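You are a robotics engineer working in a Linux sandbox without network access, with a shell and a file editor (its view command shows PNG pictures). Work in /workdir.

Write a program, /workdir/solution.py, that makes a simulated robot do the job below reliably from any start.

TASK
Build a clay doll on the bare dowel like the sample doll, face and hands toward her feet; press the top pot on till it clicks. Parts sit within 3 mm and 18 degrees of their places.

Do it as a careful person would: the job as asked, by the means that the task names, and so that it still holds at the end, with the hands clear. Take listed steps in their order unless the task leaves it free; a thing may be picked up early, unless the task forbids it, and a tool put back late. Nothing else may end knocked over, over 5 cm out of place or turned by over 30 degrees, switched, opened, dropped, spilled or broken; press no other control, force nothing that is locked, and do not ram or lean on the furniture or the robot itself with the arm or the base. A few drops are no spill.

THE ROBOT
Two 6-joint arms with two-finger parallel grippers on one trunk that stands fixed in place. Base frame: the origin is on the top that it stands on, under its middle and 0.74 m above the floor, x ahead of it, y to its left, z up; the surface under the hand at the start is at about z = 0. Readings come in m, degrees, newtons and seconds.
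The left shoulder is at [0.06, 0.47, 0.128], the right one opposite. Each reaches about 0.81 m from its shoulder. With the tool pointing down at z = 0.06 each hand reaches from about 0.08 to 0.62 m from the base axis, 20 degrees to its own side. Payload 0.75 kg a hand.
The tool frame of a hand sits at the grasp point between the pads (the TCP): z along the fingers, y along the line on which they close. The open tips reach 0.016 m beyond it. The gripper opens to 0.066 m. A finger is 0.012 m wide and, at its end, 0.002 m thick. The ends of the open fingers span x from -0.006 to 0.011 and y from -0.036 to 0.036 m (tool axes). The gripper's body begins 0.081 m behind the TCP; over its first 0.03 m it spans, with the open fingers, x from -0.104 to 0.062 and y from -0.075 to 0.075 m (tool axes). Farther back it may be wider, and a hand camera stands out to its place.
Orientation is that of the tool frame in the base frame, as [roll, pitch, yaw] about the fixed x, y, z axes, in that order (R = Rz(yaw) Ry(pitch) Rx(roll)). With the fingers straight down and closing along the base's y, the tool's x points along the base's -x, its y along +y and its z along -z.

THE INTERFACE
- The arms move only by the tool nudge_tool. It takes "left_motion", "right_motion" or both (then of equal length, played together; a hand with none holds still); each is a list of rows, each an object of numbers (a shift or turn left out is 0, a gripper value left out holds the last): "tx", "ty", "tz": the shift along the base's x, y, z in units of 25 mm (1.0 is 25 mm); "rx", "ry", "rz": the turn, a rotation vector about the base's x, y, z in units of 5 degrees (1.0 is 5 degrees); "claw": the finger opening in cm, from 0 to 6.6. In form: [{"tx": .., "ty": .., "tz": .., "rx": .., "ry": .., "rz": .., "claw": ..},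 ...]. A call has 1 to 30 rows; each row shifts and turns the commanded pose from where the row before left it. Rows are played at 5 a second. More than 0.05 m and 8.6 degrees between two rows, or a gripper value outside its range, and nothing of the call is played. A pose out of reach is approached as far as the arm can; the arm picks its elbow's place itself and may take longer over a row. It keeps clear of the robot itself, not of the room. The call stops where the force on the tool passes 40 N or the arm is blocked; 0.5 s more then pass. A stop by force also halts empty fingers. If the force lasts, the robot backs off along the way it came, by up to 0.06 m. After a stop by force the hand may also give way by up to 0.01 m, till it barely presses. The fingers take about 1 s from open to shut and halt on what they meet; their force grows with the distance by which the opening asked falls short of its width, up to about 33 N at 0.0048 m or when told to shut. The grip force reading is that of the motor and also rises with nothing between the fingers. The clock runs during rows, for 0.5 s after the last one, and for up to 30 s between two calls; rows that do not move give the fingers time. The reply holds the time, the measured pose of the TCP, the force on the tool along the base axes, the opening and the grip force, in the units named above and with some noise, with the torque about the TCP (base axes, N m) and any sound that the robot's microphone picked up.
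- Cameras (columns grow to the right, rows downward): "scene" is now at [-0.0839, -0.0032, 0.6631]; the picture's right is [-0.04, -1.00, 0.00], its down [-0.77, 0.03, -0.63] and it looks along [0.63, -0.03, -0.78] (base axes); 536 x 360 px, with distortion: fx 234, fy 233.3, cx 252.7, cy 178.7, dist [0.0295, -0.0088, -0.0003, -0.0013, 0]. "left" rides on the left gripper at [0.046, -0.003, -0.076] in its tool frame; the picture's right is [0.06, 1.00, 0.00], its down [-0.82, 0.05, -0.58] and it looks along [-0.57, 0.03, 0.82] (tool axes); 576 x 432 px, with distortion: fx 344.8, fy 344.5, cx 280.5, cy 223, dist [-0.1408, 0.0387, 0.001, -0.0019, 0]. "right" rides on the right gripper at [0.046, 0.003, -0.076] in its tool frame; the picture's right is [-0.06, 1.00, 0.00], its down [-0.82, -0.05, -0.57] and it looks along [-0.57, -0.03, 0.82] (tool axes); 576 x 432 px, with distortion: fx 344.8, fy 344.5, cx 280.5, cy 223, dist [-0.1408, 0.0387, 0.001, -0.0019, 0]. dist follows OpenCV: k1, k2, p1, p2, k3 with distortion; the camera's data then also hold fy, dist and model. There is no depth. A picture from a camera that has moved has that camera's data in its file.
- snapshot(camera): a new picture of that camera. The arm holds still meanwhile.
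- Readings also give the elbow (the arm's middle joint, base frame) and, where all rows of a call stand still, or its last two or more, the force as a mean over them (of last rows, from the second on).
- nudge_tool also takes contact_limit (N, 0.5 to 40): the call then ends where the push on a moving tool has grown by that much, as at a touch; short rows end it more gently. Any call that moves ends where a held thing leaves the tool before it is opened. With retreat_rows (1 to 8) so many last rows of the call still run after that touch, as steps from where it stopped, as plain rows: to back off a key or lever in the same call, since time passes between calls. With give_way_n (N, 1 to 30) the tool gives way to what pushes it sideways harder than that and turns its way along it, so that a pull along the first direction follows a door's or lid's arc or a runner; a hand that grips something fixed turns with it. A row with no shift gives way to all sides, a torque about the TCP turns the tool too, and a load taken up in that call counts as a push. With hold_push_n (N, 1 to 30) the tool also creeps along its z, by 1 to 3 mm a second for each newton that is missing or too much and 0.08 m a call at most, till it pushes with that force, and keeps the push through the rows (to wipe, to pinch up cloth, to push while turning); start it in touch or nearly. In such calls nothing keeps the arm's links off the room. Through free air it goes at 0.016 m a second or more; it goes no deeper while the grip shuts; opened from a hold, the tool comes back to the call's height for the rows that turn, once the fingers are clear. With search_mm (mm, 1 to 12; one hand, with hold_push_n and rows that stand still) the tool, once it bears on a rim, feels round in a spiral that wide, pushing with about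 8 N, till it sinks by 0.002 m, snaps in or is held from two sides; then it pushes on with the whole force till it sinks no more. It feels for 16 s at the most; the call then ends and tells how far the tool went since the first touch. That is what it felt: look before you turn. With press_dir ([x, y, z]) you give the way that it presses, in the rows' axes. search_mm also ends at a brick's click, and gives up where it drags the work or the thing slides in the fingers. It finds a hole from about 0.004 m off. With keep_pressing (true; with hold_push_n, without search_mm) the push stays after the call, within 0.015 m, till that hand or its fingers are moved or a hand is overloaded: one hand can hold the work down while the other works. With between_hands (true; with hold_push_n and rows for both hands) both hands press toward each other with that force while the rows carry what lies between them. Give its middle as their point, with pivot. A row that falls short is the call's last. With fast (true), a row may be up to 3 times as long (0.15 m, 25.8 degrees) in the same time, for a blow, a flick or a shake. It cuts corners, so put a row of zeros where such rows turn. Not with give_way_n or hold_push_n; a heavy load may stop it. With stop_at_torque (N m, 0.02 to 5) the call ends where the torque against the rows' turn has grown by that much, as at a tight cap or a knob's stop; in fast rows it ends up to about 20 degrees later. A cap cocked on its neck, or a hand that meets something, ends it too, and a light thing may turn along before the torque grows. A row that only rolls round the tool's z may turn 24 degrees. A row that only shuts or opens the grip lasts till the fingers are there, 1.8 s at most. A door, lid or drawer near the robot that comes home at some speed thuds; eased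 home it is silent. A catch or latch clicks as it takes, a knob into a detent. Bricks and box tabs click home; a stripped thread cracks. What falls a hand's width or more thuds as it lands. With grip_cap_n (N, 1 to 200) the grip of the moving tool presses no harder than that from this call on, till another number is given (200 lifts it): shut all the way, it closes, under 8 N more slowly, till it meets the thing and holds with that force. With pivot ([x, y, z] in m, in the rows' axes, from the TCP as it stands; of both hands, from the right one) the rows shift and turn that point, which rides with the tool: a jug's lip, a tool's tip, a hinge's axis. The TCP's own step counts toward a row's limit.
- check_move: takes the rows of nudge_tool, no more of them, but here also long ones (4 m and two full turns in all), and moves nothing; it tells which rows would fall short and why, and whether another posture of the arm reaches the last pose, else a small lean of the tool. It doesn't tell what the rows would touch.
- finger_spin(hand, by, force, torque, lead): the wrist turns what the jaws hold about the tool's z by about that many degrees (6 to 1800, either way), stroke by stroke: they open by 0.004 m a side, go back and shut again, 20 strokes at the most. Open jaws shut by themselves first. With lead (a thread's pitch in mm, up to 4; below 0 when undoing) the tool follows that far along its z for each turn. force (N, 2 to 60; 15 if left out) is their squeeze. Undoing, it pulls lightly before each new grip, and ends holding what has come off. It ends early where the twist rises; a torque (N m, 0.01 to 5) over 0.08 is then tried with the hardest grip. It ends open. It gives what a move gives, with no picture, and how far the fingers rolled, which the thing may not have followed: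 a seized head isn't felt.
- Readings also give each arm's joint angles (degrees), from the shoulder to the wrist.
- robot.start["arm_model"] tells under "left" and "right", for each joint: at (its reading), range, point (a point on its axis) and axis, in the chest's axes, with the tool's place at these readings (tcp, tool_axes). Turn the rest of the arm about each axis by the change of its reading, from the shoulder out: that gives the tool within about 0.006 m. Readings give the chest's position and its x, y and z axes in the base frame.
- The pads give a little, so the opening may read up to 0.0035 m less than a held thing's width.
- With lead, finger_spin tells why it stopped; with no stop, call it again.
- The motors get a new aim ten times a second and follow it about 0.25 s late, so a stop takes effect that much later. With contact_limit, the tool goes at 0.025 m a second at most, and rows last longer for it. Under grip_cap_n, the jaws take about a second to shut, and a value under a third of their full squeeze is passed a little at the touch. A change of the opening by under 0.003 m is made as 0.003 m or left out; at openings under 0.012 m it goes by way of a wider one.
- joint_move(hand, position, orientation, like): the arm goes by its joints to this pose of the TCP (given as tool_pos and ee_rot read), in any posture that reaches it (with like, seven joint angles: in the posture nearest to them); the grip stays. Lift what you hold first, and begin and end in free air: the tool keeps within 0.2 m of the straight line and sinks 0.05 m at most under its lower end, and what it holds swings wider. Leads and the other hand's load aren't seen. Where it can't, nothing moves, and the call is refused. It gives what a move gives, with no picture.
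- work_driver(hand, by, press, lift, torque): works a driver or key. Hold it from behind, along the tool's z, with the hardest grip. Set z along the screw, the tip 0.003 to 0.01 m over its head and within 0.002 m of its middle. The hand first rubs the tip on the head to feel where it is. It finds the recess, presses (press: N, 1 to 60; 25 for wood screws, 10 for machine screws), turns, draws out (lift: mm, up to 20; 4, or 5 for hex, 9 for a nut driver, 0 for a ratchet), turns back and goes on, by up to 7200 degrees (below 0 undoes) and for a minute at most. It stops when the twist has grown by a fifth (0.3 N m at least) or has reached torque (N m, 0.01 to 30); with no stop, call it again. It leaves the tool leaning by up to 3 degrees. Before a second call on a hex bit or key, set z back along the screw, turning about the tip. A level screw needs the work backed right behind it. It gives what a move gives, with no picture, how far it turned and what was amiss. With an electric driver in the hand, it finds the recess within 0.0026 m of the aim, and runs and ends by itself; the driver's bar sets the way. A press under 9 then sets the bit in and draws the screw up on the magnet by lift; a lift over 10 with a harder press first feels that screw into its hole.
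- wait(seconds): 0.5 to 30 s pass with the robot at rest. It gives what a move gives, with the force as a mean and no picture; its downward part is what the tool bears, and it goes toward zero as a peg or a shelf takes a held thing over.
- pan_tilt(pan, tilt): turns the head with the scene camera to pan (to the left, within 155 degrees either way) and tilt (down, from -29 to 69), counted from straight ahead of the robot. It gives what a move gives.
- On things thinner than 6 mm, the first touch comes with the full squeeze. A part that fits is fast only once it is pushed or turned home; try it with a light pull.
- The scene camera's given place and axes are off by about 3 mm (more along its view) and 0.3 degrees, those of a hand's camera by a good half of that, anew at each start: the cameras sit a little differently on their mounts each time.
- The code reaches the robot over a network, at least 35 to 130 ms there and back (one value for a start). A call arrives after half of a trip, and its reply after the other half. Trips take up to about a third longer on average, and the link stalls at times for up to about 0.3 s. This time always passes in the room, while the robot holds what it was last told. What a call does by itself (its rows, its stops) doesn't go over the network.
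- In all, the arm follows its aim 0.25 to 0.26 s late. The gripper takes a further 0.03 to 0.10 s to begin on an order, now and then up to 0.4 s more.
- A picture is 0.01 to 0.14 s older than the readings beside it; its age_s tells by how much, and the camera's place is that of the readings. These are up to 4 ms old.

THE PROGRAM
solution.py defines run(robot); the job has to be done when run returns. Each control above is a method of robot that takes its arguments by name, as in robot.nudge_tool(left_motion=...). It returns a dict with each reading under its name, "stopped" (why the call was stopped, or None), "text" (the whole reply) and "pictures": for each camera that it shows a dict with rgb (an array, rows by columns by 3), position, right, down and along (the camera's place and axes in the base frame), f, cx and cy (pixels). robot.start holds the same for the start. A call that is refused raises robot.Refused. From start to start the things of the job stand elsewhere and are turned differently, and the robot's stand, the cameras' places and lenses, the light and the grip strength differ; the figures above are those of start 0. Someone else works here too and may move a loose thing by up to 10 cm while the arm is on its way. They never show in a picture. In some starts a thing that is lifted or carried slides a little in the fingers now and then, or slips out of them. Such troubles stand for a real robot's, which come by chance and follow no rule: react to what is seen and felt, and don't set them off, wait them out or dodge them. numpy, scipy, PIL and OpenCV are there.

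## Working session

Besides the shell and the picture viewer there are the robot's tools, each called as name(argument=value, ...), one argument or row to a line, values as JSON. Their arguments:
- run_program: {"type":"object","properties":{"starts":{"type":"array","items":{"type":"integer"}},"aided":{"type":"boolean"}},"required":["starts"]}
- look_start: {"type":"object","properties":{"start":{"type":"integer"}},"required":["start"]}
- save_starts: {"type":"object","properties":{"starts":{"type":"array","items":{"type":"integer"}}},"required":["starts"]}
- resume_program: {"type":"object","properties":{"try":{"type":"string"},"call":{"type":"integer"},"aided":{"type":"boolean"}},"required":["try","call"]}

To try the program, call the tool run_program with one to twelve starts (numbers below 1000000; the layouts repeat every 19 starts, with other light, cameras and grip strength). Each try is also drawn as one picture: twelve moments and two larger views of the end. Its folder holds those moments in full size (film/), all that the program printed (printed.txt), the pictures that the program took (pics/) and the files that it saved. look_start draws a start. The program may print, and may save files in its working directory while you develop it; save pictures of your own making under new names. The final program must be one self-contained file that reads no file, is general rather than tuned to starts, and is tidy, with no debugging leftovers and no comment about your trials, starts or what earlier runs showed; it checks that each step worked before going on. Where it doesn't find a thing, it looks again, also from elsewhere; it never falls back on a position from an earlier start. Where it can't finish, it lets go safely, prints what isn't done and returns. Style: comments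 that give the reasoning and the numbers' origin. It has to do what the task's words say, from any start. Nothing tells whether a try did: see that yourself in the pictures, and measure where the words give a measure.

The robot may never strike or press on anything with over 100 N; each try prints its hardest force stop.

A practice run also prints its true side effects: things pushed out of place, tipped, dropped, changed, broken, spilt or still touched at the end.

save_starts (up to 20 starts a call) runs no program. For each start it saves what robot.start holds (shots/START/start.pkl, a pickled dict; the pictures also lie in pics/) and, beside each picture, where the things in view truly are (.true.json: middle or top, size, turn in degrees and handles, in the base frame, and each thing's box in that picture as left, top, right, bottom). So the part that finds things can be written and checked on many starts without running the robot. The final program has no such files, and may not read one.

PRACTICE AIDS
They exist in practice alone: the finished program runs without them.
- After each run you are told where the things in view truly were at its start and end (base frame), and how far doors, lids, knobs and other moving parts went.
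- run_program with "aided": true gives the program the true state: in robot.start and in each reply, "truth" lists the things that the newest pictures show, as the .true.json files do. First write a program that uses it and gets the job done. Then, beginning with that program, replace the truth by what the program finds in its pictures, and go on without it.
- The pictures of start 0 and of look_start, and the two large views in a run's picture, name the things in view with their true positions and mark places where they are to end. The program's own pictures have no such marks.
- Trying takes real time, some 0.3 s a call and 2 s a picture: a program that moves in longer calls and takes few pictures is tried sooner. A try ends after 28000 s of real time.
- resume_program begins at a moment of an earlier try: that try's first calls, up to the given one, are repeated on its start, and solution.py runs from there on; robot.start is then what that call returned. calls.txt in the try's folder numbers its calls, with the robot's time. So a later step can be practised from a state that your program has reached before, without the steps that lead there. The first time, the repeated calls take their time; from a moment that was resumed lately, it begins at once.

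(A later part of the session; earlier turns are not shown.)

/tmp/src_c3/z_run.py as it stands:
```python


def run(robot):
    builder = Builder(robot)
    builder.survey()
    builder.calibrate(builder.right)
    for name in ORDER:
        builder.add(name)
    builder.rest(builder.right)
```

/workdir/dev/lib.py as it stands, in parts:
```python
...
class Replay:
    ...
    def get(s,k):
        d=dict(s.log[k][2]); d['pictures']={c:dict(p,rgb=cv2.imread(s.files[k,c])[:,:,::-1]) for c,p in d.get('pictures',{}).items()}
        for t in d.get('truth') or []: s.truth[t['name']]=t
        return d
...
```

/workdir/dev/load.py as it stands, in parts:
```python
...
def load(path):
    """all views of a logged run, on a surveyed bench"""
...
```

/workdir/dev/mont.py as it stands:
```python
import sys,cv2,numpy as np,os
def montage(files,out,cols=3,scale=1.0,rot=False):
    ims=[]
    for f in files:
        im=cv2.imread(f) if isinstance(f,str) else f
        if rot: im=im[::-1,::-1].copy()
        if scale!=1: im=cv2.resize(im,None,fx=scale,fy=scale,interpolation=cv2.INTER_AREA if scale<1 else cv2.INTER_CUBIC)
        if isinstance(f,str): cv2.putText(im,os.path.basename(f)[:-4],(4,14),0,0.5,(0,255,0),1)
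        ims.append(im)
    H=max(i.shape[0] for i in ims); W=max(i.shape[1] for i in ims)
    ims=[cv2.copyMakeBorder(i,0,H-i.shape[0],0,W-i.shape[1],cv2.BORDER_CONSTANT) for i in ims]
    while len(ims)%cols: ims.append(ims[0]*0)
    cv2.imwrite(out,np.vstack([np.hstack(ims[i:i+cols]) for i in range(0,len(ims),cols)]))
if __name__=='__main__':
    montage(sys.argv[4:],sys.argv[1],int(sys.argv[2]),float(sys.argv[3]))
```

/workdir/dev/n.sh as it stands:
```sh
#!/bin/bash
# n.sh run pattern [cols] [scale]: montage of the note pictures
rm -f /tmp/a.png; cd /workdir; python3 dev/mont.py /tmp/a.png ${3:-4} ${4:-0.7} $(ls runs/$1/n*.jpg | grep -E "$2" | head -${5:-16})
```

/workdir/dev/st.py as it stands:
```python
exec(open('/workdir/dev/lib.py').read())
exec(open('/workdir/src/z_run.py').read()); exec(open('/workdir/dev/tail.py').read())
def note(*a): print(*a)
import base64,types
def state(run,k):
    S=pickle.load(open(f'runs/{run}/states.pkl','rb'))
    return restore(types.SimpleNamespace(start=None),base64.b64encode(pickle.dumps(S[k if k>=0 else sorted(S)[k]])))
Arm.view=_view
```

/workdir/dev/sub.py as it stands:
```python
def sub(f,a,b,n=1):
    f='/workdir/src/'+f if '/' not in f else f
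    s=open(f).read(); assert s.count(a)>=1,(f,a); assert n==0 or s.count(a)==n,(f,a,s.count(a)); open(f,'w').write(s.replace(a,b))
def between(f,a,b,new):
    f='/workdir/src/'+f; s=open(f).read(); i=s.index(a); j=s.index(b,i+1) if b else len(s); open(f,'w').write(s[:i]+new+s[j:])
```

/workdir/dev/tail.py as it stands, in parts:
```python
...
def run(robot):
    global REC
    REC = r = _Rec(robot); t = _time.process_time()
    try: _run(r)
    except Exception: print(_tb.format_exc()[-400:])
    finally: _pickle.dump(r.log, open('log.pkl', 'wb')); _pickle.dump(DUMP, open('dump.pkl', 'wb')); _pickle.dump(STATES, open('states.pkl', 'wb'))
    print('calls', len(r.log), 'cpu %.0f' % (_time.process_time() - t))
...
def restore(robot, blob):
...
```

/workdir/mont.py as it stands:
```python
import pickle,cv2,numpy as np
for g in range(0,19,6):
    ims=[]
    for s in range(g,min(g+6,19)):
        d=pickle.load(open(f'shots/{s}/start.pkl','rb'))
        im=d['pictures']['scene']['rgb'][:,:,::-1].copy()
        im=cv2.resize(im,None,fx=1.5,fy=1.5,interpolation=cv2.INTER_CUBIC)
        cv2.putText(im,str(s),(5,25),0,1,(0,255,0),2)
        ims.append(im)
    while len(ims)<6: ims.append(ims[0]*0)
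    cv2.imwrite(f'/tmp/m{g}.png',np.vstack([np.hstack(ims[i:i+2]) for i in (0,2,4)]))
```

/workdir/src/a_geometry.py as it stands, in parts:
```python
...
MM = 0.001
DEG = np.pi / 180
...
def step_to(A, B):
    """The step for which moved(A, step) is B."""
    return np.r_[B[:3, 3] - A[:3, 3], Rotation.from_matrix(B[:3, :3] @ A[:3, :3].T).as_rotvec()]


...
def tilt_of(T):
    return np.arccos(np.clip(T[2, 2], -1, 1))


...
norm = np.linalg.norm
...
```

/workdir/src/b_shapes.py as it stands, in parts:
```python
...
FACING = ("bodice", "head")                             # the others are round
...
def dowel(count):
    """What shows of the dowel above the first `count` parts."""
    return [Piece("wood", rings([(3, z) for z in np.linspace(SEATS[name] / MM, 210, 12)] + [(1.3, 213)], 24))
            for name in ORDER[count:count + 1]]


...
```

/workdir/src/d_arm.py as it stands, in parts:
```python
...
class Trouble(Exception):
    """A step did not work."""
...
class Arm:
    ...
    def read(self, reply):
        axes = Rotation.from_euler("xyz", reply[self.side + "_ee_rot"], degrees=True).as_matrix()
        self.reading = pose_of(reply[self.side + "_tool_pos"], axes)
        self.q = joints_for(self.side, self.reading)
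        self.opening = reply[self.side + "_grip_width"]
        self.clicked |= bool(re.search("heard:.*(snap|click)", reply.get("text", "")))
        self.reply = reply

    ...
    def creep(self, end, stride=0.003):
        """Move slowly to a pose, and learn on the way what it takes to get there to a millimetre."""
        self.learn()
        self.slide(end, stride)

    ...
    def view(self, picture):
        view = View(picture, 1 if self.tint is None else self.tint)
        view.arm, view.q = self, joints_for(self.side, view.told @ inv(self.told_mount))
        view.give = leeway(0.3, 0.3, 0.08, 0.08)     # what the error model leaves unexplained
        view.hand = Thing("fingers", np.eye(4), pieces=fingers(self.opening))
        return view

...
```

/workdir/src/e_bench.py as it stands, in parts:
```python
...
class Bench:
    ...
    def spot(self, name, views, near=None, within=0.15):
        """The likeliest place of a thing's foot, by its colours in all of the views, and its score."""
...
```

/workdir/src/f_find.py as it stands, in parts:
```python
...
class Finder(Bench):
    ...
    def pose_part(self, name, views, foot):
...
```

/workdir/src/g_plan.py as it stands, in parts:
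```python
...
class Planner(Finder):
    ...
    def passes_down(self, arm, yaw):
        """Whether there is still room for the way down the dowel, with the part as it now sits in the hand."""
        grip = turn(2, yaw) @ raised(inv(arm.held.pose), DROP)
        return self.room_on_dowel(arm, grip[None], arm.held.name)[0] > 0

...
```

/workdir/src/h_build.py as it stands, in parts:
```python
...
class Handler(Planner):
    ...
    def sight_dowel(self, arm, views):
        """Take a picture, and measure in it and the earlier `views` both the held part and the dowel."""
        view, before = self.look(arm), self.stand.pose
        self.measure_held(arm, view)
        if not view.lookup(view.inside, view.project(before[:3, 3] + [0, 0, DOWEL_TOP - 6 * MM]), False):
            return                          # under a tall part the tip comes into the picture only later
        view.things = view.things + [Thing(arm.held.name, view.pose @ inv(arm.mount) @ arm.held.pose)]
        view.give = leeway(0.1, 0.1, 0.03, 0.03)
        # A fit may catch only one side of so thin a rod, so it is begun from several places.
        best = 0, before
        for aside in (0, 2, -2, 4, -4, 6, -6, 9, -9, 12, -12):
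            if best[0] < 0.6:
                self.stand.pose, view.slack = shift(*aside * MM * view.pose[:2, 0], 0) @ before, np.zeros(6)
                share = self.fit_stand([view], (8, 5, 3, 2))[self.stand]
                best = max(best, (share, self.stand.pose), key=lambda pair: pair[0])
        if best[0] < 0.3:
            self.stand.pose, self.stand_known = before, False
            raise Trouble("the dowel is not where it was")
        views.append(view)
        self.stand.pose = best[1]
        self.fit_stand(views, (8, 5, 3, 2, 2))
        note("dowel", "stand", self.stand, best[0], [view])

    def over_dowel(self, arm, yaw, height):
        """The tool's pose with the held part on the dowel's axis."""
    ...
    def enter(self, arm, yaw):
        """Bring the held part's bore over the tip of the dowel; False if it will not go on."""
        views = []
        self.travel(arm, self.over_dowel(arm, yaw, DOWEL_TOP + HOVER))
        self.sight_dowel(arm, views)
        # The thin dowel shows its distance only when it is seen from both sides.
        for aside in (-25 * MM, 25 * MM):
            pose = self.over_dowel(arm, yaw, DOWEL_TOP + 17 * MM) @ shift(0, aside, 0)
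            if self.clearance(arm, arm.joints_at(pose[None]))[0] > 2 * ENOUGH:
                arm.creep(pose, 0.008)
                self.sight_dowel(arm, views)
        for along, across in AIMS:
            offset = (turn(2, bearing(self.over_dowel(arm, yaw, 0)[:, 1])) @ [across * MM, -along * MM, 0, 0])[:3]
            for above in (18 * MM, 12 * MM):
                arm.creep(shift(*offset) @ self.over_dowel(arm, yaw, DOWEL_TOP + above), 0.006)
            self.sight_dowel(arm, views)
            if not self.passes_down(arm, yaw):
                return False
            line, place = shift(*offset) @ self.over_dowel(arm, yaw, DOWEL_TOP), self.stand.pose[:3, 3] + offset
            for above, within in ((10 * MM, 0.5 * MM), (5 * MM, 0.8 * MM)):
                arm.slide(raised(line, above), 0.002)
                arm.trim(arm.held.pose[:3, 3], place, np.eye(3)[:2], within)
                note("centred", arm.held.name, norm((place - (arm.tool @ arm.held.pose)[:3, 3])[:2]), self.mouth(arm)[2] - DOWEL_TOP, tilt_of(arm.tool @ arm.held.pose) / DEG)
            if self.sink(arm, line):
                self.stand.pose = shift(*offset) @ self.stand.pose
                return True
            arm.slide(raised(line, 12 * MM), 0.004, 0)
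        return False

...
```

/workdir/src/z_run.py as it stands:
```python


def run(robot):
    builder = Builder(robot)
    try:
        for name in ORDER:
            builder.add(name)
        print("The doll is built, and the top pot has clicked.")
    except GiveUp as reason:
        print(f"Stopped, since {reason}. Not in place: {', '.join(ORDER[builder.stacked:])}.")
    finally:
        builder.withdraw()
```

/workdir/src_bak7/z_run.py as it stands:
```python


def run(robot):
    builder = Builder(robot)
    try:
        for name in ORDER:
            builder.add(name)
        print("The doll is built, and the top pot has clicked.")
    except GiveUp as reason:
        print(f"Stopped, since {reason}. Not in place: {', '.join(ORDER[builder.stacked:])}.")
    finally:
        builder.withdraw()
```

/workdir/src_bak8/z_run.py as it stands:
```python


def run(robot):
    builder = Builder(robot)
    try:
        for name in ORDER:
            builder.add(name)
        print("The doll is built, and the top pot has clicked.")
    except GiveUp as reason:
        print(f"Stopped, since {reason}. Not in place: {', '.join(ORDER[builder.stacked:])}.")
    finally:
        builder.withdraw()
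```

```bash
cd /workdir && grep -n "RIMS" src/*.py && cat > dev/t_lying.py <<'E'
exec(open('dev/st.py').read())
def note(*a): pass
from multiprocessing import Pool
def one(run):
    r=Replay(run); D=pickle.load(open(run+'/dump.pkl','rb')); S=pickle.load(open(run+'/states.pkl','rb')); out=[]
    for k,what,name,pose,home,vs,_ in D:
        if what!='posed' or name not in FACING or (tilt_of(pose)<30*DEG and len(sys.argv)<3) or ('106' in run and k>260): continue
        b=restore(types.SimpleNamespace(start=None),base64.b64encode(pickle.dumps(S[k]))); views=[]
        for kk,side,tint,P,things in vs:
            v=getattr(b,side).view(r.get(kk)['pictures'][side]); v.things=b.things; views.append(v)
        got=[]; globals()['note']=lambda w,n,p,sh,v: got.append(sh); t=time.time()
        foot,s=b.spot(name,views,pose[:3,3],0.05); b.pose_part(name,views,foot); p=b.parts[name]
        d=step_to(pose,p.pose)
        out.append((run[5:],k,what,name,got[0],norm(d[:3])/MM,norm(d[3:])/DEG,time.time()-t))
    return out
with Pool(2) as P: res=sum(P.map(one,sorted(glob.glob(sys.argv[1]))),[])
for x in res: print(*x[:4],np.round(x[4:],2))
E
cat dev/lib.py | head -30; python3 dev/t_lying.py 'runs/03[457]_start*'
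```

```text
src/d_arm.py:102:            hand = np.vstack([hand, np.c_[apply(held.pose, RIMS[held.name]), np.zeros(len(RIMS[held.name]))]])
src/d_arm.py:272:RIMS = {name: rims(name) for name in ORDER}
src/e_bench.py:28:    points = apply(thing.pose, RIMS[thing.name])
src/f_find.py:25:    lowest = apply(turned, RIMS[name])[:, 2].min()
src/g_plan.py:144:        radius = norm(RIMS[part.name][:, :2], axis=1).max()
import pickle,json,os,sys,glob,time
sys.path.insert(0,'/workdir/dev')
for _f in sorted(glob.glob('/workdir/src/[a-y]_*.py')): exec(compile(open(_f).read(),_f,'exec'))
from mont import montage
np.set_printoptions(precision=2,suppress=True,linewidth=200)
TN={'doll skirt':'skirt','doll frill':'frill','doll bodice':'bodice','doll necklace':'necklace','doll head':'head','pot pad':'pad','large water pot':'large pot','small water pot':'small pot','doll stand':'stand','sample doll':'sample','narrow project board':'board'}
def truth(T):
    o={}
    for t in T:
        n=TN.get(t['name'])
        if n is None: continue
        R=turn(2,(t['yaw']-90)*DEG); off={'head':-.0065,'bodice':.0065,'sample':.0025}.get(n,0)
        c=np.array(t['centre'])-R[:3,0]*off; c[2]=t['foot_top_z'][0] if t['tilt']<2 else c[2]-HEIGHTS.get(n,0)/2
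        o[n]=Thing(n,shift(*c)@R,STANDING); o[n].tilt=t['tilt']
    return o
def picture(v,s=1,gamma=.8): return cv2.resize((255*np.clip(v.rgb[:,:,::-1]/2.2,0,1)**gamma).astype('u1'),None,fx=s,fy=s,interpolation=cv2.INTER_CUBIC)
def overlay(v,s=1.5,things=None,crop=None,flip=True,pad=25):
    im=picture(v,s); index,drawn=v.paint(v.things if things is None else things); box=[]
    for k,(t,p,c,l) in enumerate(drawn):
        _,at,n=v.outline(index,drawn,k)
        if crop is not None and (t is crop or t.name==crop): box.append(v.pixels(l))
        for u in at: cv2.circle(im,(int((u[0]+.5)*s*16-8),int((u[1]+.5)*s*16-8)),10,(0,255,0) if p.colour not in('green','teal') else (255,0,255),-1,cv2.LINE_AA,4)
    if crop is not None:
        if not box: return None
        b=np.vstack(box); a=np.clip((b.min(0)-pad)*s,0,None).astype(int); b=np.clip((b.max(0)+pad)*s,0,None).astype(int); im=im[a[1]:b[1],a[0]:b[0]]
        if im.size==0: return None
    return im[::-1,::-1].copy() if flip and v.f>300 else im
class Done(BaseException): pass
class Replay:
    class Refused(Exception): pass
034_start25 162 posed bodice [0.79 0.18 0.11 3.41]
034_start25 188 posed bodice [0.86 0.   0.   3.85]
034_start6 149 posed bodice [0.81 0.13 0.13 4.64]
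034_start6 175 posed bodice [0.8  0.   0.   3.48]
035_start101 153 posed bodice [0.81 0.   0.   5.19]
035_start101 182 posed bodice [0.84 0.03 0.17 4.3 ]
037_start120 166 posed bodice [ 0.73  0.93 36.17  3.59]
037_start120 211 posed bodice [0.83 0.07 0.16 3.41]
```

```bash
cd /workdir && dev/n.sh 037_start112 'n(189|191|233|235)_.*' 3 1 6; grep -h " dowel stand" runs/03[457]*/notes.txt | awk '{print $4}' | sort -n | awk '{a[NR]=$1} END{print NR, a[1],a[5],a[10],a[20],a[50],a[100],a[int(NR/2)]}'
```

```text
890 0.41 0.51 0.54 0.60 0.64 0.70 0.92
```

View /tmp/a.png

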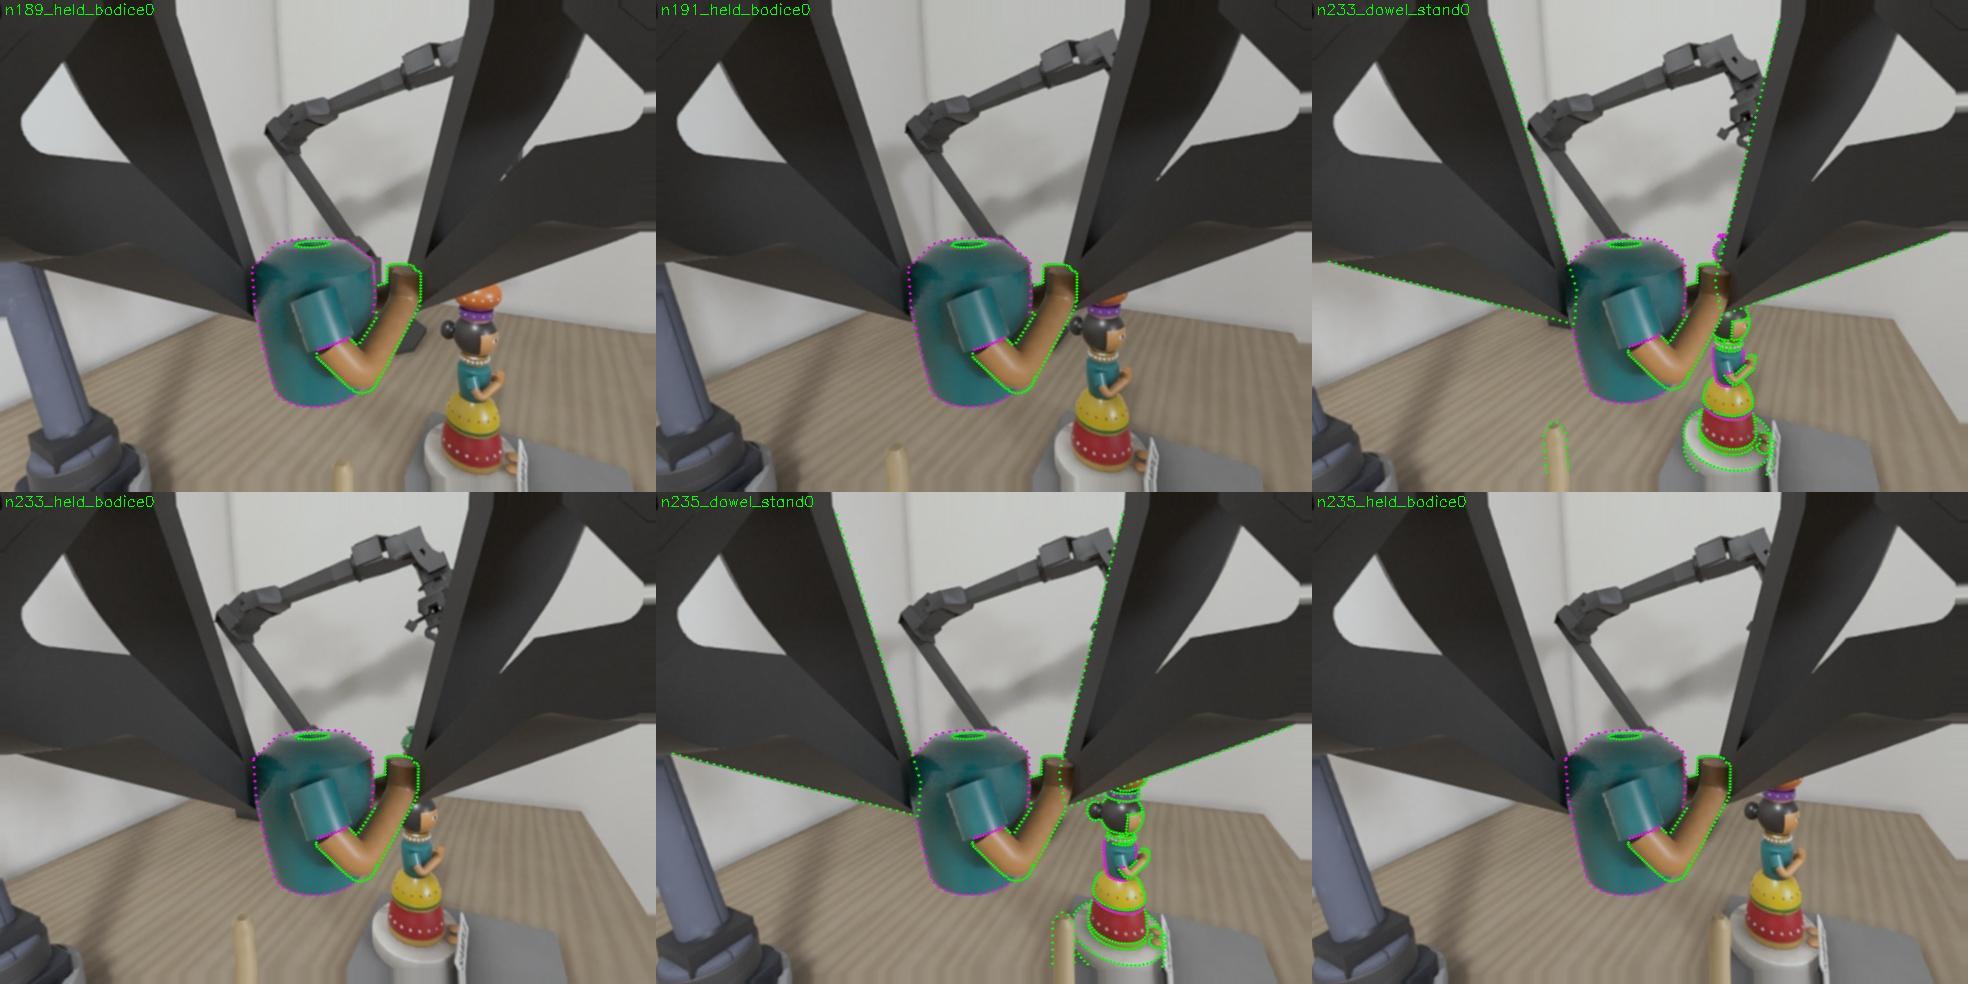

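```bash
cd /workdir && python3 - <<'E'
exec(open('dev/sub.py').read())
sub('h_build.py','''        """Take a picture, and measure in it and the earlier `views` both the held part and the dowel."""
''','''        """Take a picture, and measure in it and the earlier `views` both the held part and the dowel.

        Returns False if the dowel should be in the picture but is not found.
        """
''')
sub('h_build.py','''            return                          # under a tall part the tip comes into the picture only later
''','''            return True                     # under a tall part the tip comes into the picture only later
''')
sub('h_build.py','''            self.stand.pose, self.stand_known = before, False
            raise Trouble("the dowel is not where it was")
''','''            note("missed", "dowel", best[0])
            self.stand.pose = before
            return False
''')
sub('h_build.py','''        note("dowel", "stand", self.stand, best[0], [view])
''','''        note("dowel", "stand", self.stand, best[0], [view])
        return True
''')
sub('h_build.py','''        self.sight_dowel(arm, views)
        # The thin dowel''','''        misses = not self.sight_dowel(arm, views)
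        # The thin dowel''')
sub('h_build.py','''                arm.creep(pose, 0.008)
                self.sight_dowel(arm, views)
''','''                arm.creep(pose, 0.008)
                misses += not self.sight_dowel(arm, views)
''')
sub('h_build.py','''            self.sight_dowel(arm, views)
            if not self.passes_down(arm, yaw):
''','''            misses += not self.sight_dowel(arm, views)
            if misses >= min(len(views), 2):            # one miss may be the pale tip against the table's wood
                self.stand_known = False
                raise Trouble("the dowel is not where it was")
            if not self.passes_down(arm, yaw):
''')
E
sed -n '/def sight_dowel/,/def sink/p' src/h_build.py; cat src/0_doc.txt; cat dev/final.sh
```

```text
    def sight_dowel(self, arm, views):
        """Take a picture, and measure in it and the earlier `views` both the held part and the dowel.

        Returns False if the dowel should be in the picture but is not found.
        """
        view, before = self.look(arm), self.stand.pose
        self.measure_held(arm, view)
        if not view.lookup(view.inside, view.project(before[:3, 3] + [0, 0, DOWEL_TOP - 6 * MM]), False):
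            return True                     # under a tall part the tip comes into the picture only later
        view.things = view.things + [Thing(arm.held.name, view.pose @ inv(arm.mount) @ arm.held.pose)]
        view.give = leeway(0.1, 0.1, 0.03, 0.03)
        # A fit may catch only one side of so thin a rod, so it is begun from several places.
        best = 0, before
        for aside in (0, 2, -2, 4, -4, 6, -6, 9, -9, 12, -12):
            if best[0] < 0.6:
                self.stand.pose, view.slack = shift(*aside * MM * view.pose[:2, 0], 0) @ before, np.zeros(6)
                share = self.fit_stand([view], (8, 5, 3, 2))[self.stand]
                best = max(best, (share, self.stand.pose), key=lambda pair: pair[0])
        if best[0] < 0.3:
            note("missed", "dowel", best[0])
            self.stand.pose = before
            return False
        views.append(view)
        self.stand.pose = best[1]
        self.fit_stand(views, (8, 5, 3, 2, 2))
        note("dowel", "stand", self.stand, best[0], [view])
        return True

    def over_dowel(self, arm, yaw, height):
        """The tool's pose with the held part on the dowel's axis."""
        return raised(self.stand.pose, height) @ turn(2, yaw) @ inv(arm.held.pose)

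    def enter(self, arm, yaw):
        """Bring the held part's bore over the tip of the dowel; False if it will not go on."""
        views = []
        self.travel(arm, self.over_dowel(arm, yaw, DOWEL_TOP + HOVER))
        misses = not self.sight_dowel(arm, views)
        # The thin dowel shows its distance only when it is seen from both sides.
        for aside in (-25 * MM, 25 * MM):
            pose = self.over_dowel(arm, yaw, DOWEL_TOP + 17 * MM) @ shift(0, aside, 0)
            if self.clearance(arm, arm.joints_at(pose[None]))[0] > 2 * ENOUGH:
                arm.creep(pose, 0.008)
                misses += not self.sight_dowel(arm, views)
        for along, across in AIMS:
            offset = (turn(2, bearing(self.over_dowel(arm, yaw, 0)[:, 1])) @ [across * MM, -along * MM, 0, 0])[:3]
            for above in (18 * MM, 12 * MM):
                arm.creep(shift(*offset) @ self.over_dowel(arm, yaw, DOWEL_TOP + above), 0.006)
            misses += not self.sight_dowel(arm, views)
            if misses >= min(len(views), 2):            # one miss may be the pale tip against the table's wood
                self.stand_known = False
                raise Trouble("the dowel is not where it was")
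            if not self.passes_down(arm, yaw):
                return False
            line, place = shift(*offset) @ self.over_dowel(arm, yaw, DOWEL_TOP), self.stand.pose[:3, 3] + offset
            for above, within in ((10 * MM, 0.5 * MM), (5 * MM, 0.8 * MM)):
                arm.slide(raised(line, above), 0.002)
                arm.trim(arm.held.pose[:3, 3], place, np.eye(3)[:2], within)
                note("centred", arm.held.name, norm((place - (arm.tool @ arm.held.pose)[:3, 3])[:2]), self.mouth(arm)[2] - DOWEL_TOP, tilt_of(arm.tool @ arm.held.pose) / DEG)
            if self.sink(arm, line):
                self.stand.pose = shift(*offset) @ self.stand.pose
                return True
            arm.slide(raised(line, 12 * MM), 0.004, 0)
        return False

    def sink(self, arm, line):
"""Build the clay doll on the bare dowel, like the sample, and snap the top pot on.

The readings put the hands several millimetres and degrees off, while a bore has to meet the dowel
within 2.5 mm.  So everything is measured by fitting models of the things to edges in the pictures:

1. The scene camera finds the board, the two stands and the parts.  Each arm that is needed is then
   calibrated from its own camera's pictures of the bench.
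2. Each part is measured from close by and taken with a grip that also leaves room on the way down
   the dowel.  If there is no such grip, it is first put down in a better place or turned upright.
3. The part in the hand and the tip of the dowel are measured in the same pictures; the part is
   threaded on and guided down, the bodice and the head turned the way that the feet point.
4. New pictures check how it sits before the next part is taken: a part that stands high is pressed
   down, one that faces amiss is turned, and the top pot is pressed till its click is heard.

A step that fails raises Trouble; the hands then withdraw, the bench is looked at anew, and the work
goes on from what is found.
"""
#!/bin/bash
# the tidy program: sources without the note lines and without the wrapper
cd /workdir
cat src/0_doc.txt src/[a-y]_*.py src/z_run.py | grep -v '^ *note(' > solution.py
python3 -m py_compile solution.py && echo built final
awk 'length > 120 {print FILENAME": "FNR": "length}' solution.py
grep -n 'note' solution.py
python3 -m pyflakes solution.py 2>/dev/null
```

```bash
cd /workdir && cat src/a_geometry.py src/b_shapes.py src/d_arm.py
```

```text
import re
from contextlib import suppress
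from copy import copy

import cv2
import numpy as np
from scipy.sparse.csgraph import dijkstra
from scipy.spatial.transform import Rotation

MM = 0.001
DEG = np.pi / 180


# ---------------------------------------------------------------------------------- geometry
# A pose is a 4 x 4 matrix.  Lengths are in metres and angles in radians unless marked.

def turn(axis, angle):
    """Pose(s) that turn about the x (0), y (1) or z (2) axis."""
    c, s = np.cos(angle), np.sin(angle)
    i, j = (axis + 1) % 3, (axis + 2) % 3
    T = np.zeros(np.shape(angle) + (4, 4))
    T[..., axis, axis] = T[..., 3, 3] = 1
    T[..., i, i], T[..., i, j], T[..., j, i], T[..., j, j] = c, -s, s, c
    return T


def spins(count):
    """So many poses, turned evenly about z."""
    return turn(2, np.arange(count) * 2 * np.pi / count)


def shift(x, y, z):
    T = np.eye(4)
    T[:3, 3] = x, y, z
    return T


def pose_of(position, axes):
    T = shift(*position)
    T[:3, :3] = axes
    return T


def apply(T, points):
    return points @ np.swapaxes(T[..., :3, :3], -1, -2) + T[..., None, :3, 3]


def moved(T, step):
    """T shifted by step[:3] and turned about its own origin by the rotation vector step[3:]."""
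    return pose_of(T[:3, 3] + step[:3], cv2.Rodrigues(np.array(step[3:], float))[0] @ T[:3, :3])


def step_to(A, B):
    """The step for which moved(A, step) is B."""
    return np.r_[B[:3, 3] - A[:3, 3], Rotation.from_matrix(B[:3, :3] @ A[:3, :3].T).as_rotvec()]


def raised(T, height):
    return shift(0, 0, height) @ T


def bearing(vector):
    return np.arctan2(vector[1], vector[0])


def tilt_of(T):
    return np.arccos(np.clip(T[2, 2], -1, 1))


def upright(T, height):
    """T stood up straight at the given height."""
    return shift(*T[:2, 3], height) @ turn(2, bearing(T[:, 0]))


def pointing(heading, pitch):
    """Tool axes for fingers that point along `heading`, `pitch` below level, camera underneath."""
    return turn(2, heading) @ turn(1, np.pi / 2 + pitch)


inv = np.linalg.inv
norm = np.linalg.norm


# -------------------------------------------------------------------------------- kinematics
# Link lengths and joint ranges are those of robot.start["arm_model"], with the ranges drawn in
# by a few degrees.  Both arms are described with the same sense of turning.

SHOULDERS = {"right": shift(0.06, -0.47, 0.128), "left": shift(0.06, 0.47, 0.128)}
UPPER_ARM, FOREARM, HAND = (0.0595, 0, 0.3), 0.3, 0.1997
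JOINTS_LOW = np.array([-165, -95, 25, -165, 14, -165]) * DEG    # joint 5 stays off its singular zero
JOINTS_HIGH = np.array([165, 64, 170, 165, 118, 165]) * DEG


def links(side, q):
    """Poses of the elbow, the wrist and the tool for joint angles q (..., 6)."""
    q = np.moveaxis(q, -1, 0)
    elbow = SHOULDERS[side] @ turn(2, q[0]) @ turn(1, q[1]) @ shift(*UPPER_ARM)
    wrist = elbow @ turn(1, q[2]) @ shift(0, 0, FOREARM)
    tool = wrist @ turn(2, q[3]) @ turn(1, q[4]) @ turn(2, q[5]) @ shift(0, 0, HAND)
    return elbow, wrist, tool


def joints_for(side, T):
    """Joint angles (elbow up, joint 5 positive) for tool poses (..., 4, 4); NaN out of reach."""
    x, y, z = np.moveaxis(T[..., :3, 3] - HAND * T[..., :3, 2] - SHOULDERS[side][:3, 3], -1, 0)
    out, upper, kink = np.hypot(x, y), norm(UPPER_ARM), np.arctan2(UPPER_ARM[0], UPPER_ARM[2])
    cosine = (out ** 2 + z ** 2 - upper ** 2 - FOREARM ** 2) / (2 * upper * FOREARM)
    bend = np.arccos(np.where(np.abs(cosine) < 1.01, cosine.clip(-1, 1), np.nan))
    q1, q3 = np.arctan2(y, x), bend + kink
    q2 = np.arctan2(out, z) - np.arctan2(FOREARM * np.sin(bend), upper + FOREARM * np.cos(bend)) - kink
    M = turn(1, -q2 - q3) @ turn(2, -q1) @ T
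    return np.stack([q1, q2, q3, np.arctan2(M[..., 1, 2], M[..., 0, 2]),
                     np.arccos(np.clip(M[..., 2, 2], -1, 1)), np.arctan2(M[..., 2, 1], -M[..., 2, 0])], -1)


# ------------------------------------------------------------------------------------ shapes
# Every thing is a list of convex, evenly coloured pieces.  Its origin is the middle of its
# underside, z is the dowel's direction and x the way the doll faces.  The numbers are in mm:
# overall sizes as listed for the things, profiles fitted to close-ups of them.

class Piece:
    """A convex solid or, with `normals`, a patch of surface that shows from its outer side only."""

    def __init__(self, colour, points, normals=None):
        self.colour, self.points, self.normals = colour, np.array(points, float) * MM, normals
        self.centre = (self.points.min(0) + self.points.max(0)) / 2


def rings(profile, count=48):
    a = np.arange(count) * 2 * np.pi / count
    return np.vstack([np.c_[r * np.cos(a), r * np.sin(a), np.full(count, z)] for r, z in profile])


def lathe(colour, *profile):
    """A turned body through the given (radius, height) pairs."""
    return Piece(colour, rings(profile))


def disc(colour, radius, z, facing=1):
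    """A flat face, seen only from above (facing 1) or from below (-1)."""
    return Piece(colour, rings([(radius, z)]), np.array([0, 0, facing]))


def ball(colour, centre, radii):
    a = np.linspace(0, np.pi, 13)
    return Piece(colour, centre + rings(zip(np.sin(a), np.cos(a)), 24) * radii)


def rod(colour, start, end, radius):
    axis = np.subtract(end, start)
    axes = Rotation.align_vectors([axis], [[0, 0, 1]])[0]
    return Piece(colour, start + axes.apply(rings([(radius, 0), (radius, norm(axis))], 16)))


def mirrored(*pieces):
    return list(pieces) + [Piece(p.colour, p.points * [1, -1, 1] / MM) for p in pieces]


def ends(colour, bottom_radius, top_radius, height, dome=0):
    """The top and underside of a part, each with the mouth of the bore; a domed one shows by its rim."""
    return [disc(colour, top_radius, height - dome), disc("black", 4.2, height + 0.05),
            disc(colour, bottom_radius, dome, -1), disc("black", 4.2, -0.05, -1)]


def bulge(radius, middle, half_height, bottom, top):
    """Profile of a spheroid between two heights."""
    return [(radius * np.sqrt(1 - ((z - middle) / half_height) ** 2), z) for z in np.linspace(bottom, top, 9)]


def face(profile):
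    """The painted face, 68 degrees to either side, drawn at the depth of the slice that it lies on."""
    points = np.array([(r * np.cos(a), r * np.sin(a), z) for r, z in profile for a in np.linspace(-68, 68, 29) * DEG])
    patch = Piece("tan", points, points - [0, 0, SKULL[1]])
    patch.centre = lathe("tan", *profile).centre
    return patch


SKULL = 19.7, 18.4, 20.4
SHOULDER, SLEEVE, ELBOW, WRIST = (0, 15.6, 28.5), (2.9, 19.1, 19.1), (9.2, 19.2, 12.1), (22.5, 2.8, 21.4)
SHAPES = {
    "skirt": [lathe("red", (28.6, 7.6), (28, 12), (26.6, 22), (23, 34)),
              lathe("gold", (28.6, 1.8), (28.6, 7.6)), lathe("red", (27, 0), (28.5, 1.8)), *ends("red", 27, 23, 34)],
    "frill": [lathe("yellow", (24.6, 6), (23.9, 11), (21.6, 18), (16.7, 24), (13.3, 28)),
              lathe("green", (24.6, 2.3), (24.6, 6)), lathe("yellow", (23.1, 0), (24.6, 2.3)),
              *ends("yellow", 23.1, 13.3, 28)],
    "bodice": [lathe("teal", (11.8, 0), (13.5, 10), (15, 22), (15, 31), (9.4, 36)),
               *mirrored(rod("teal", SHOULDER, SLEEVE, 4.7), rod("tan", SLEEVE, ELBOW, 3.6), ball("tan", ELBOW, 3.6),
                         rod("tan", ELBOW, WRIST, 3.6), rod("tan", WRIST, (22.5, 2.8, 28.4), 3.6)),
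               *ends("teal", 11.8, 9.4, 36)[1:]],
    "necklace": [lathe("gold", (9, 0), (12.3, 1), (12.3, 3.4)), lathe("white", (12, 3.4), (13.6, 4.5), (12, 5.6)),
                 lathe("gold", (12.3, 5.6), (12.3, 8), (9, 9)), *ends("gold", 12.3, 12.3, 9, 1)],
    "head": [lathe("black", *bulge(*SKULL, 4.8, 25.3)), face(bulge(*SKULL, 4.8, 25.3)),
             lathe("black", *bulge(*SKULL, 25.3, 34.2)), lathe("tan", *bulge(*SKULL, 34.2, 36)),
             lathe("tan", *bulge(*SKULL, 0, 4.8)), ball("black", (-24.4, 0, 17.7), (7.7, 9.1, 9.2)),
             *ends("tan", 8.5, 10, 36)[1::2]],
    "pad": [lathe("purple", (9, 0), (15, 1), (15, 8), (9, 9)), *ends("purple", 15, 15, 9, 1)],
    "large pot": [lathe("orange", *bulge(21.2, 13.4, 14.9, 0, 26.3)), lathe("orange", (11.5, 26.3), (13.8, 32)),
                  *ends("orange", 9.3, 13.8, 32)],
    "small pot": [lathe("green", *bulge(14.7, 10, 11.9, 0, 20.6)), lathe("green", (7.7, 20.6), (10.5, 25)),
                  disc("green", 10.5, 25), *ends("green", 8, 10.5, 25)[2:]],
}
ORDER = list(SHAPES)                                    # as on the sample, from the bottom up
FACING = ("bodice", "head")                             # the others are round
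HEIGHTS = dict(zip(ORDER, np.array([34, 28, 36, 9, 36, 9, 32, 25]) * MM))
BASE_HEIGHT, DOWEL_TOP = 16 * MM, 213 * MM              # above the underside of the stand
SEATS = dict(zip(ORDER, BASE_HEIGHT + np.cumsum([0] + list(HEIGHTS.values()))))
BOARD = np.array([190, 600, 9]) * MM

BASE = [lathe("white", (45, 0), (45, 16)), disc("white", 45, 16)]
FEET = mirrored(ball("warm", (36.4, 7.9, 18.4), (6.2, 5.8, 2.9)))


def doll(count, without=None):
    """The stand with the first `count` parts on it."""
    pieces = BASE + FEET
    for name in ORDER[:count]:
        for piece in SHAPES[name] if name != without else []:
            pieces.append(copy(piece))
            pieces[-1].points, pieces[-1].centre = (p + [0, 0, SEATS[name]] for p in (piece.points, piece.centre))
    return [piece for piece in pieces if piece.colour != "black" or piece.normals is None]


def dowel(count):
    """What shows of the dowel above the first `count` parts."""
    return [Piece("wood", rings([(3, z) for z in np.linspace(SEATS[name] / MM, 210, 12)] + [(1.3, 213)], 24))
            for name in ORDER[count:count + 1]]


SHAPES["stand"], SHAPES["sample"] = doll(0) + dowel(0), doll(len(ORDER))
SHAPES["board"] = [Piece("grey", [(x, y, 9) for x in np.linspace(-95, 95, 11) for y in np.linspace(-300, 300, 31)])]

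# One finger in the tool frame, its pad at y = 0: the outline that the hand's own camera sees.
FINGER = np.array([(8.8, 0, 15.2), (-1.5, 0, 15.2), (8.8, 0.4, 15.2), (-1.5, 0.4, 15.2),
                   (21, 6.8, -55), (-26.6, 6.8, -55), (22.6, 31, -55), (-15.4, 31, -55)])


def fingers(opening):
    return mirrored(Piece("black", FINGER + [0, opening / 2 / MM, 0]))


class Thing:
    """A shape at a pose.  `give` says how far (x, y, z, and about x, y, z) a fit may move it from `home`."""

    def __init__(self, name, pose, give=None, pieces=None):
        self.name, self.pieces = name, pieces or SHAPES[name]
        self.pose = self.home = pose
        self.give = give

    @property
    def centre(self):
        return self.pose[:3, 3] + self.pose[:3, 2] * HEIGHTS.get(self.name, 0) / 2


def leeway(sideways, up, tilt, yaw):
    """Standard deviations of a pose, from mm and degrees."""
    return np.array([sideways * MM, sideways * MM, up * MM, tilt * DEG, tilt * DEG, yaw * DEG])


STANDING, LOOSE = leeway(20, 0.2, 0.2, 30), leeway(10, 10, 15, 30)


# -------------------------------------------------------------------------------------- arms
OPEN = 66 * MM
# An arm's errors: six joint offsets (sized after the stated 2 to 6 degrees), a small shift and turn
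# of the hand, and a shift of the whole arm.
ARM_GIVE = np.r_[np.array([1, 1, 1, 4, 4, 4]) * DEG, leeway(3, 3, 0.25, 0.01), np.full(3, 12 * MM)]
# Measured by moving each joint to and fro: how far it trails its command for friction, and how far
# it yields to a torque (per N m).
TRAIL = np.array([0.22, 0.5, 0.45, 0.08, 0.05, 0.2]) * DEG
YIELD = np.array([0, 0.15, 0.14, 0.5, 0.3, 0]) * DEG


class Trouble(Exception):
    """A step did not work."""


def sag(side, q, push=0):
    """What to add to joint commands for the arm's weight (masses usual for such an arm) and a push down."""
    elbow, wrist, tool = links(side, q + np.vstack([np.zeros(6), 1e-4 * np.eye(6)]))
    energy = 9.81 * (0.77 * elbow[:, 2, 3] + 0.63 * wrist[:, 2, 3] + 0.6 * (tool @ [-0.025, 0, -0.09, 1])[:, 2])
    energy -= push * tool[:, 2, 3]
    return YIELD * (energy[1:] - energy[0]) / 1e-4


def rows_for(step):
    """A step of the tool as rows for the robot, in its units and within its 50 mm and 8.6 degrees a row."""
    count = int(max(norm(step[:3]) / 0.049, norm(step[3:]) / (8.5 * DEG))) + 1
    step = step / count / np.repeat([0.025, 5 * DEG], 3)
    return [dict(zip(("tx", "ty", "tz", "rx", "ry", "rz"), map(float, step)))] * count


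def spaced(start, end, count):
    return np.linspace(np.array(start, float), np.array(end, float), count)


def hand_balls(opening):
    """The hand as balls (x, y, z, radius) in the tool frame, from its stated extent and pictures of it."""
    blade = np.vstack([spaced(tip, root, 9) for tip, root in zip(FINGER[:4], FINGER[4:])])
    blade = np.vstack([np.c_[blade, np.zeros(len(blade))], spaced((-8, 20, -66, 17), (15, 20, -66, 17), 2)])
    blade[:, 1] += opening / 2 / MM
    return MM * np.vstack([
        blade, blade * [1, -1, 1, 1],
        spaced((-8, -62, -96, 15), (-8, 62, -96, 15), 7), spaced((10, -62, -96, 15), (10, 62, -96, 15), 7),  # rail
        spaced((54, -12, -72, 2), (54, 12, -72, 2), 4), spaced((60, -12, -83, 2), (60, 12, -83, 2), 4),      # camera
        spaced((40, 0, -90, 17), (25, 0, -110, 17), 2),
        spaced((-102, -20, -97, 2), (-102, 20, -97, 2), 7), spaced((-90, -10, -113, 14), (-90, 10, -113, 14), 3),
        spaced((-75, 0, -122, 22), (-35, 0, -120, 22), 3),                                      # housing on top
        spaced((0, 0, -125, 34), (0, 0, -200, 34), 4)])                                         # motor and wrist


class Arm:
    """One arm: its readings, its calibration and moves that allow for its soft joints.

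    Joint angles are always those of the readings; tool poses are always the true ones.
    """

    def __init__(self, robot, side):
        self.robot, self.side = robot, side
        self.errors, self.calibrated = np.zeros(len(ARM_GIVE)), False
        self.tint, self.held = None, None           # `held` is a Thing posed in the tool frame
        self.clicked = False
        self.read(robot.start)
        self.mount = self.told_mount = inv(self.reading) @ View(robot.start["pictures"][side], 1).told
        self.take_rest()

    def read(self, reply):
        axes = Rotation.from_euler("xyz", reply[self.side + "_ee_rot"], degrees=True).as_matrix()
        self.reading = pose_of(reply[self.side + "_tool_pos"], axes)
        self.q = joints_for(self.side, self.reading)
        self.opening = reply[self.side + "_grip_width"]
        self.clicked |= bool(re.search("heard:.*(snap|click)", reply.get("text", "")))
        self.reply = reply

    def tool_at(self, q, errors=None):
        errors = self.errors if errors is None else errors
        return shift(*errors[12:]) @ links(self.side, q + errors[:6])[2] @ moved(np.eye(4), errors[6:12])

    def joints_at(self, T):
        nominal = shift(*-self.errors[12:]) @ T @ inv(moved(np.eye(4), self.errors[6:12]))
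        return joints_for(self.side, nominal) - self.errors[:6]

    @property
    def tool(self):
        return self.tool_at(self.q)

    @property
    def lean(self):
        """How far the held part is from upright."""
        return tilt_of(self.tool @ self.held.pose)

    def camera_sway(self, q):
        """How the camera's pose depends on each of the arm's errors."""
        here = self.tool_at(q) @ self.mount
        return np.transpose([step_to(here, self.tool_at(q, self.errors + e) @ self.mount) / 1e-5
                             for e in 1e-5 * np.eye(len(self.errors))])

    def balls(self, q, opening=None, held=None):
        """Centres (..., n, 3) and radii of balls that cover the hand, what it holds and the links."""
        hand = hand_balls(self.opening if opening is None else opening)
        if held:
            hand = np.vstack([hand, np.c_[apply(held.pose, RIMS[held.name]), np.zeros(len(RIMS[held.name]))]])
        elbow, wrist, _ = links(self.side, q + self.errors[:6])
        limbs = np.concatenate([apply(wrist, spaced((0, 0, 0), (0, 0, -FOREARM), 6)),
                                apply(elbow, spaced((-UPPER_ARM[0], 0, 0), np.negative(UPPER_ARM), 6)[:3])], -2)
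        centres = np.concatenate([apply(self.tool_at(q), hand[:, :3]), limbs + self.errors[12:]], -2)
        return centres, np.r_[hand[:, 3], np.full(9, 0.04)]

    def play(self, goals, claw=None, push=None):
        """Move through joint goals, one a row, each led by the friction and sag expected there.

        `push` is a new force straight down, in newtons, which the rows build up evenly.
        """
        rows, pushes = [], np.linspace(self.push, self.push if push is None else push, len(goals) + 1)[1:]
        for q, self.push in zip(goals, pushes):
            self.way = np.where(np.abs(q - self.goal) > 0.02 * DEG, np.sign(q - self.goal), self.way)
            self.goal = q
            pose = links(self.side, q + self.bias + self.way * TRAIL + sag(self.side, q, self.push))[2]
            rows += rows_for(step_to(self.command, pose))
            self.command = pose
        rows.append({"tx": 0.0} if claw is None else {"claw": float(np.clip(claw * 100, 0, 6.6))})
        for first in range(0, len(rows), 30):
            try:
                self.read(self.robot.nudge_tool(**{self.side + "_motion": rows[first:first + 30]}))
                stopped = self.reply["stopped"]
            except self.robot.Refused as refusal:
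                stopped = refusal
            if stopped:
                self.take_rest()
                raise Trouble(f"the {self.side} arm was stopped: {stopped}")

    def may_reach(self, pose):
        """Whether the robot, which keeps clear of itself, would let the tool go straight to a pose."""
        q = self.joints_at(pose)
        if np.isnan(q).any():
            return False
        rows = rows_for(step_to(self.reading, links(self.side, q)[2]))
        return "fall short" not in self.robot.check_move(**{self.side + "_motion": rows})["text"]

    def take_rest(self):
        """Assume that the robot aims at the pose that it is in."""
        self.goal, self.bias, self.way, self.push = self.q, np.zeros(6), np.zeros(6), 0
        self.command = links(self.side, self.q + sag(self.side, self.q))[2]

    def follow(self, waypoints, pace=0.03):
        """Run through joint waypoints at `pace` metres a row, easing in and out."""
        path = np.vstack([spaced(a, b, 40)[1:] for a, b in zip([self.goal, *waypoints], waypoints)])
        path = np.vstack([self.goal, path])
        tools = self.tool_at(path)
        turns = Rotation.from_matrix(tools[1:, :3, :3] @ np.swapaxes(tools[:-1, :3, :3], 1, 2)).magnitude()
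        effort = np.max([norm(np.diff(tools[:, :3, 3], axis=0), axis=1) / pace, turns / (pace * 200 * DEG),
                         np.abs(np.diff(path, axis=0)).max(1) / (pace * 300 * DEG)], 0)
        run = np.r_[0, np.cumsum(effort + 1e-9)]
        strides = np.r_[0.5, np.ones(int(run[-1])), 0.5, 0.2]
        stops = np.cumsum(strides) / strides.sum() * run[-1]
        self.play(np.transpose([np.interp(stops, run, joint) for joint in path.T]))

    def line(self, start, end, stride):
        """Joint goals for a straight move of the tool, `stride` metres apart."""
        step = step_to(start, end)
        count = int(max(norm(step[:3]) / stride, norm(step[3:]) / (stride * 250 * DEG))) + 1
        return self.joints_at(np.array([moved(start, step * k / count) for k in range(1, count + 1)]))

    def slide(self, end, stride=0.008, push=None):
        goals = self.line(self.tool_at(self.goal), end, stride)
        if np.isnan(goals).any():
            raise Trouble("a straight move is out of reach")
        self.play(goals, push=push)

    def rise(self, height):
        """Lift the hand by the shoulder, which is never out of reach, and bend a nearly stretched elbow."""
        lift = max(0, height - self.tool[2, 3]) / norm(self.tool[:2, 3] - SHOULDERS[self.side][:2, 3])
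        bend = max(0, 45 * DEG - self.q[2])
        self.follow([self.goal + [0, -lift - bend / 2, bend, 0, -bend / 2, 0]], 0.02)

    def take_stock(self):
        """In free air, a shortfall beyond what friction explains shows that the robot's aim is not ours.

        That is so after a move that the robot cut short.
        """
        off = step_to(links(self.side, self.goal)[2], self.reading)
        note("stock", "", off / np.repeat([MM, DEG], 3))
        if norm(off[:3]) > 8 * MM or norm(off[3:]) > 2 * DEG:
            self.command = moved(self.command, off)
            self.play([self.goal] * 2)

    def learn(self):
        """Fold most of what the joints fell short by into the commands to come."""
        self.bias += 0.8 * (self.goal - self.q)

    def trim(self, point, place, across, within=0.6 * MM):
        """Bring a point of the tool frame to a place, as well as can be along the weighted directions `across`.

        Joints 4 and 5 alone do it: they have the least friction, so they follow a correction of a
        fraction of a millimetre.
        """
        nudges = np.array([np.zeros(6), [0, 0, 0, 1, 0, -np.cos(self.q[4])], [0, 0, 0, 0, 1, 0]])
        for _ in range(3):
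            offs = (place - (self.tool_at(self.q + 1e-4 * nudges) @ np.r_[point, 1])[:, :3]) @ np.transpose(across)
            J = (offs[0] - offs[1:]).T / 1e-4
            step = np.linalg.solve(J.T @ J + 0.04 ** 2 * np.eye(2), J.T @ offs[0])
            if norm(J @ step) < 0.9 * within:
                break
            self.bias += min(0.8, 2.5 * MM / norm(J @ step)) * step @ nudges[1:]
            self.play([self.goal])
        # That has changed the height; the goal follows, while the command stays as it is.
        aim = self.tool_at(self.goal)
        there = self.joints_at(raised(aim, self.tool[2, 3] - aim[2, 3]))
        if not np.isnan(there).any():
            self.bias, self.goal = self.bias + self.goal - there, there

    def creep(self, end, stride=0.003):
        """Move slowly to a pose, and learn on the way what it takes to get there to a millimetre."""
        self.learn()
        self.slide(end, stride)

    def bear_down(self, end, most, stride=0.003):
        """Creep straight down, turning what the last move fell short by into a push of `most` N at most.

        Aiming the soft arm ever deeper would also push sideways, and tip the loose stand.
        """
        aim = self.tool_at(self.goal)
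        lag = self.tool[2, 3] - aim[2, 3]
        give = self.tool[2, 3] - self.tool_at(self.q + sag(self.side, self.q, 1) - sag(self.side, self.q))[2, 3]
        self.bias += 0.8 * np.nan_to_num(self.joints_at(raised(aim, lag)) - self.q)
        if end[2, 3] > aim[2, 3] - MM:      # a tiny step may reverse a joint, and its friction with it
            end = aim
        self.slide(end, stride, np.clip(self.push + min(0.8 * lag / give, 5), -5, most))

    def relax(self):
        """Stop pushing, and stay where the tool has got to."""
        self.goal, self.way = self.q, np.zeros(6)
        self.play([self.goal] * (1 + int(abs(self.push) / 5)), push=0)

    def grip(self, opening):
        self.play([], claw=opening)

    def feels(self, name):
        """Whether the shut fingers are as far apart as they can be with that part between them."""
        return self.opening > 0.55 * GRIPS[name][2] * MM

    def view(self, picture):
        view = View(picture, 1 if self.tint is None else self.tint)
        view.arm, view.q = self, joints_for(self.side, view.told @ inv(self.told_mount))
        view.give = leeway(0.3, 0.3, 0.08, 0.08)     # what the error model leaves unexplained
        view.hand = Thing("fingers", np.eye(4), pieces=fingers(self.opening))
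        return view

    def find_mount(self, views):
        """Place the camera on the hand by where the fingers show in its pictures."""
        found = []
        for view in views:
            hand, others = view.hand, view.things
            hand.pose = hand.home = view.pose @ inv(self.mount)
            hand.give, view.things = leeway(4, 4, 0.01, 0.01), [hand]
            adjust([view], [hand], (20, 10, 5, 2))
            found.append((inv(hand.pose) @ view.pose)[:3, 3])
            view.things, view.slack = others, np.zeros(6)
        self.mount = pose_of(np.median(found, 0), self.mount[:3, :3])

    def snapshot(self):
        return self.view(self.robot.snapshot(camera=self.side)["pictures"][self.side])


def rims(name):
    """A few points round a part that stand for it when it is carried."""
    points = np.vstack([piece.points for piece in SHAPES[name]])
    ways = rings([(0.3, -1), (1, -1), (1, 0), (1, 1)], 8)
    return points[np.unique((points @ ways.T).argmax(0))]


RIMS = {name: rims(name) for name in ORDER}
```

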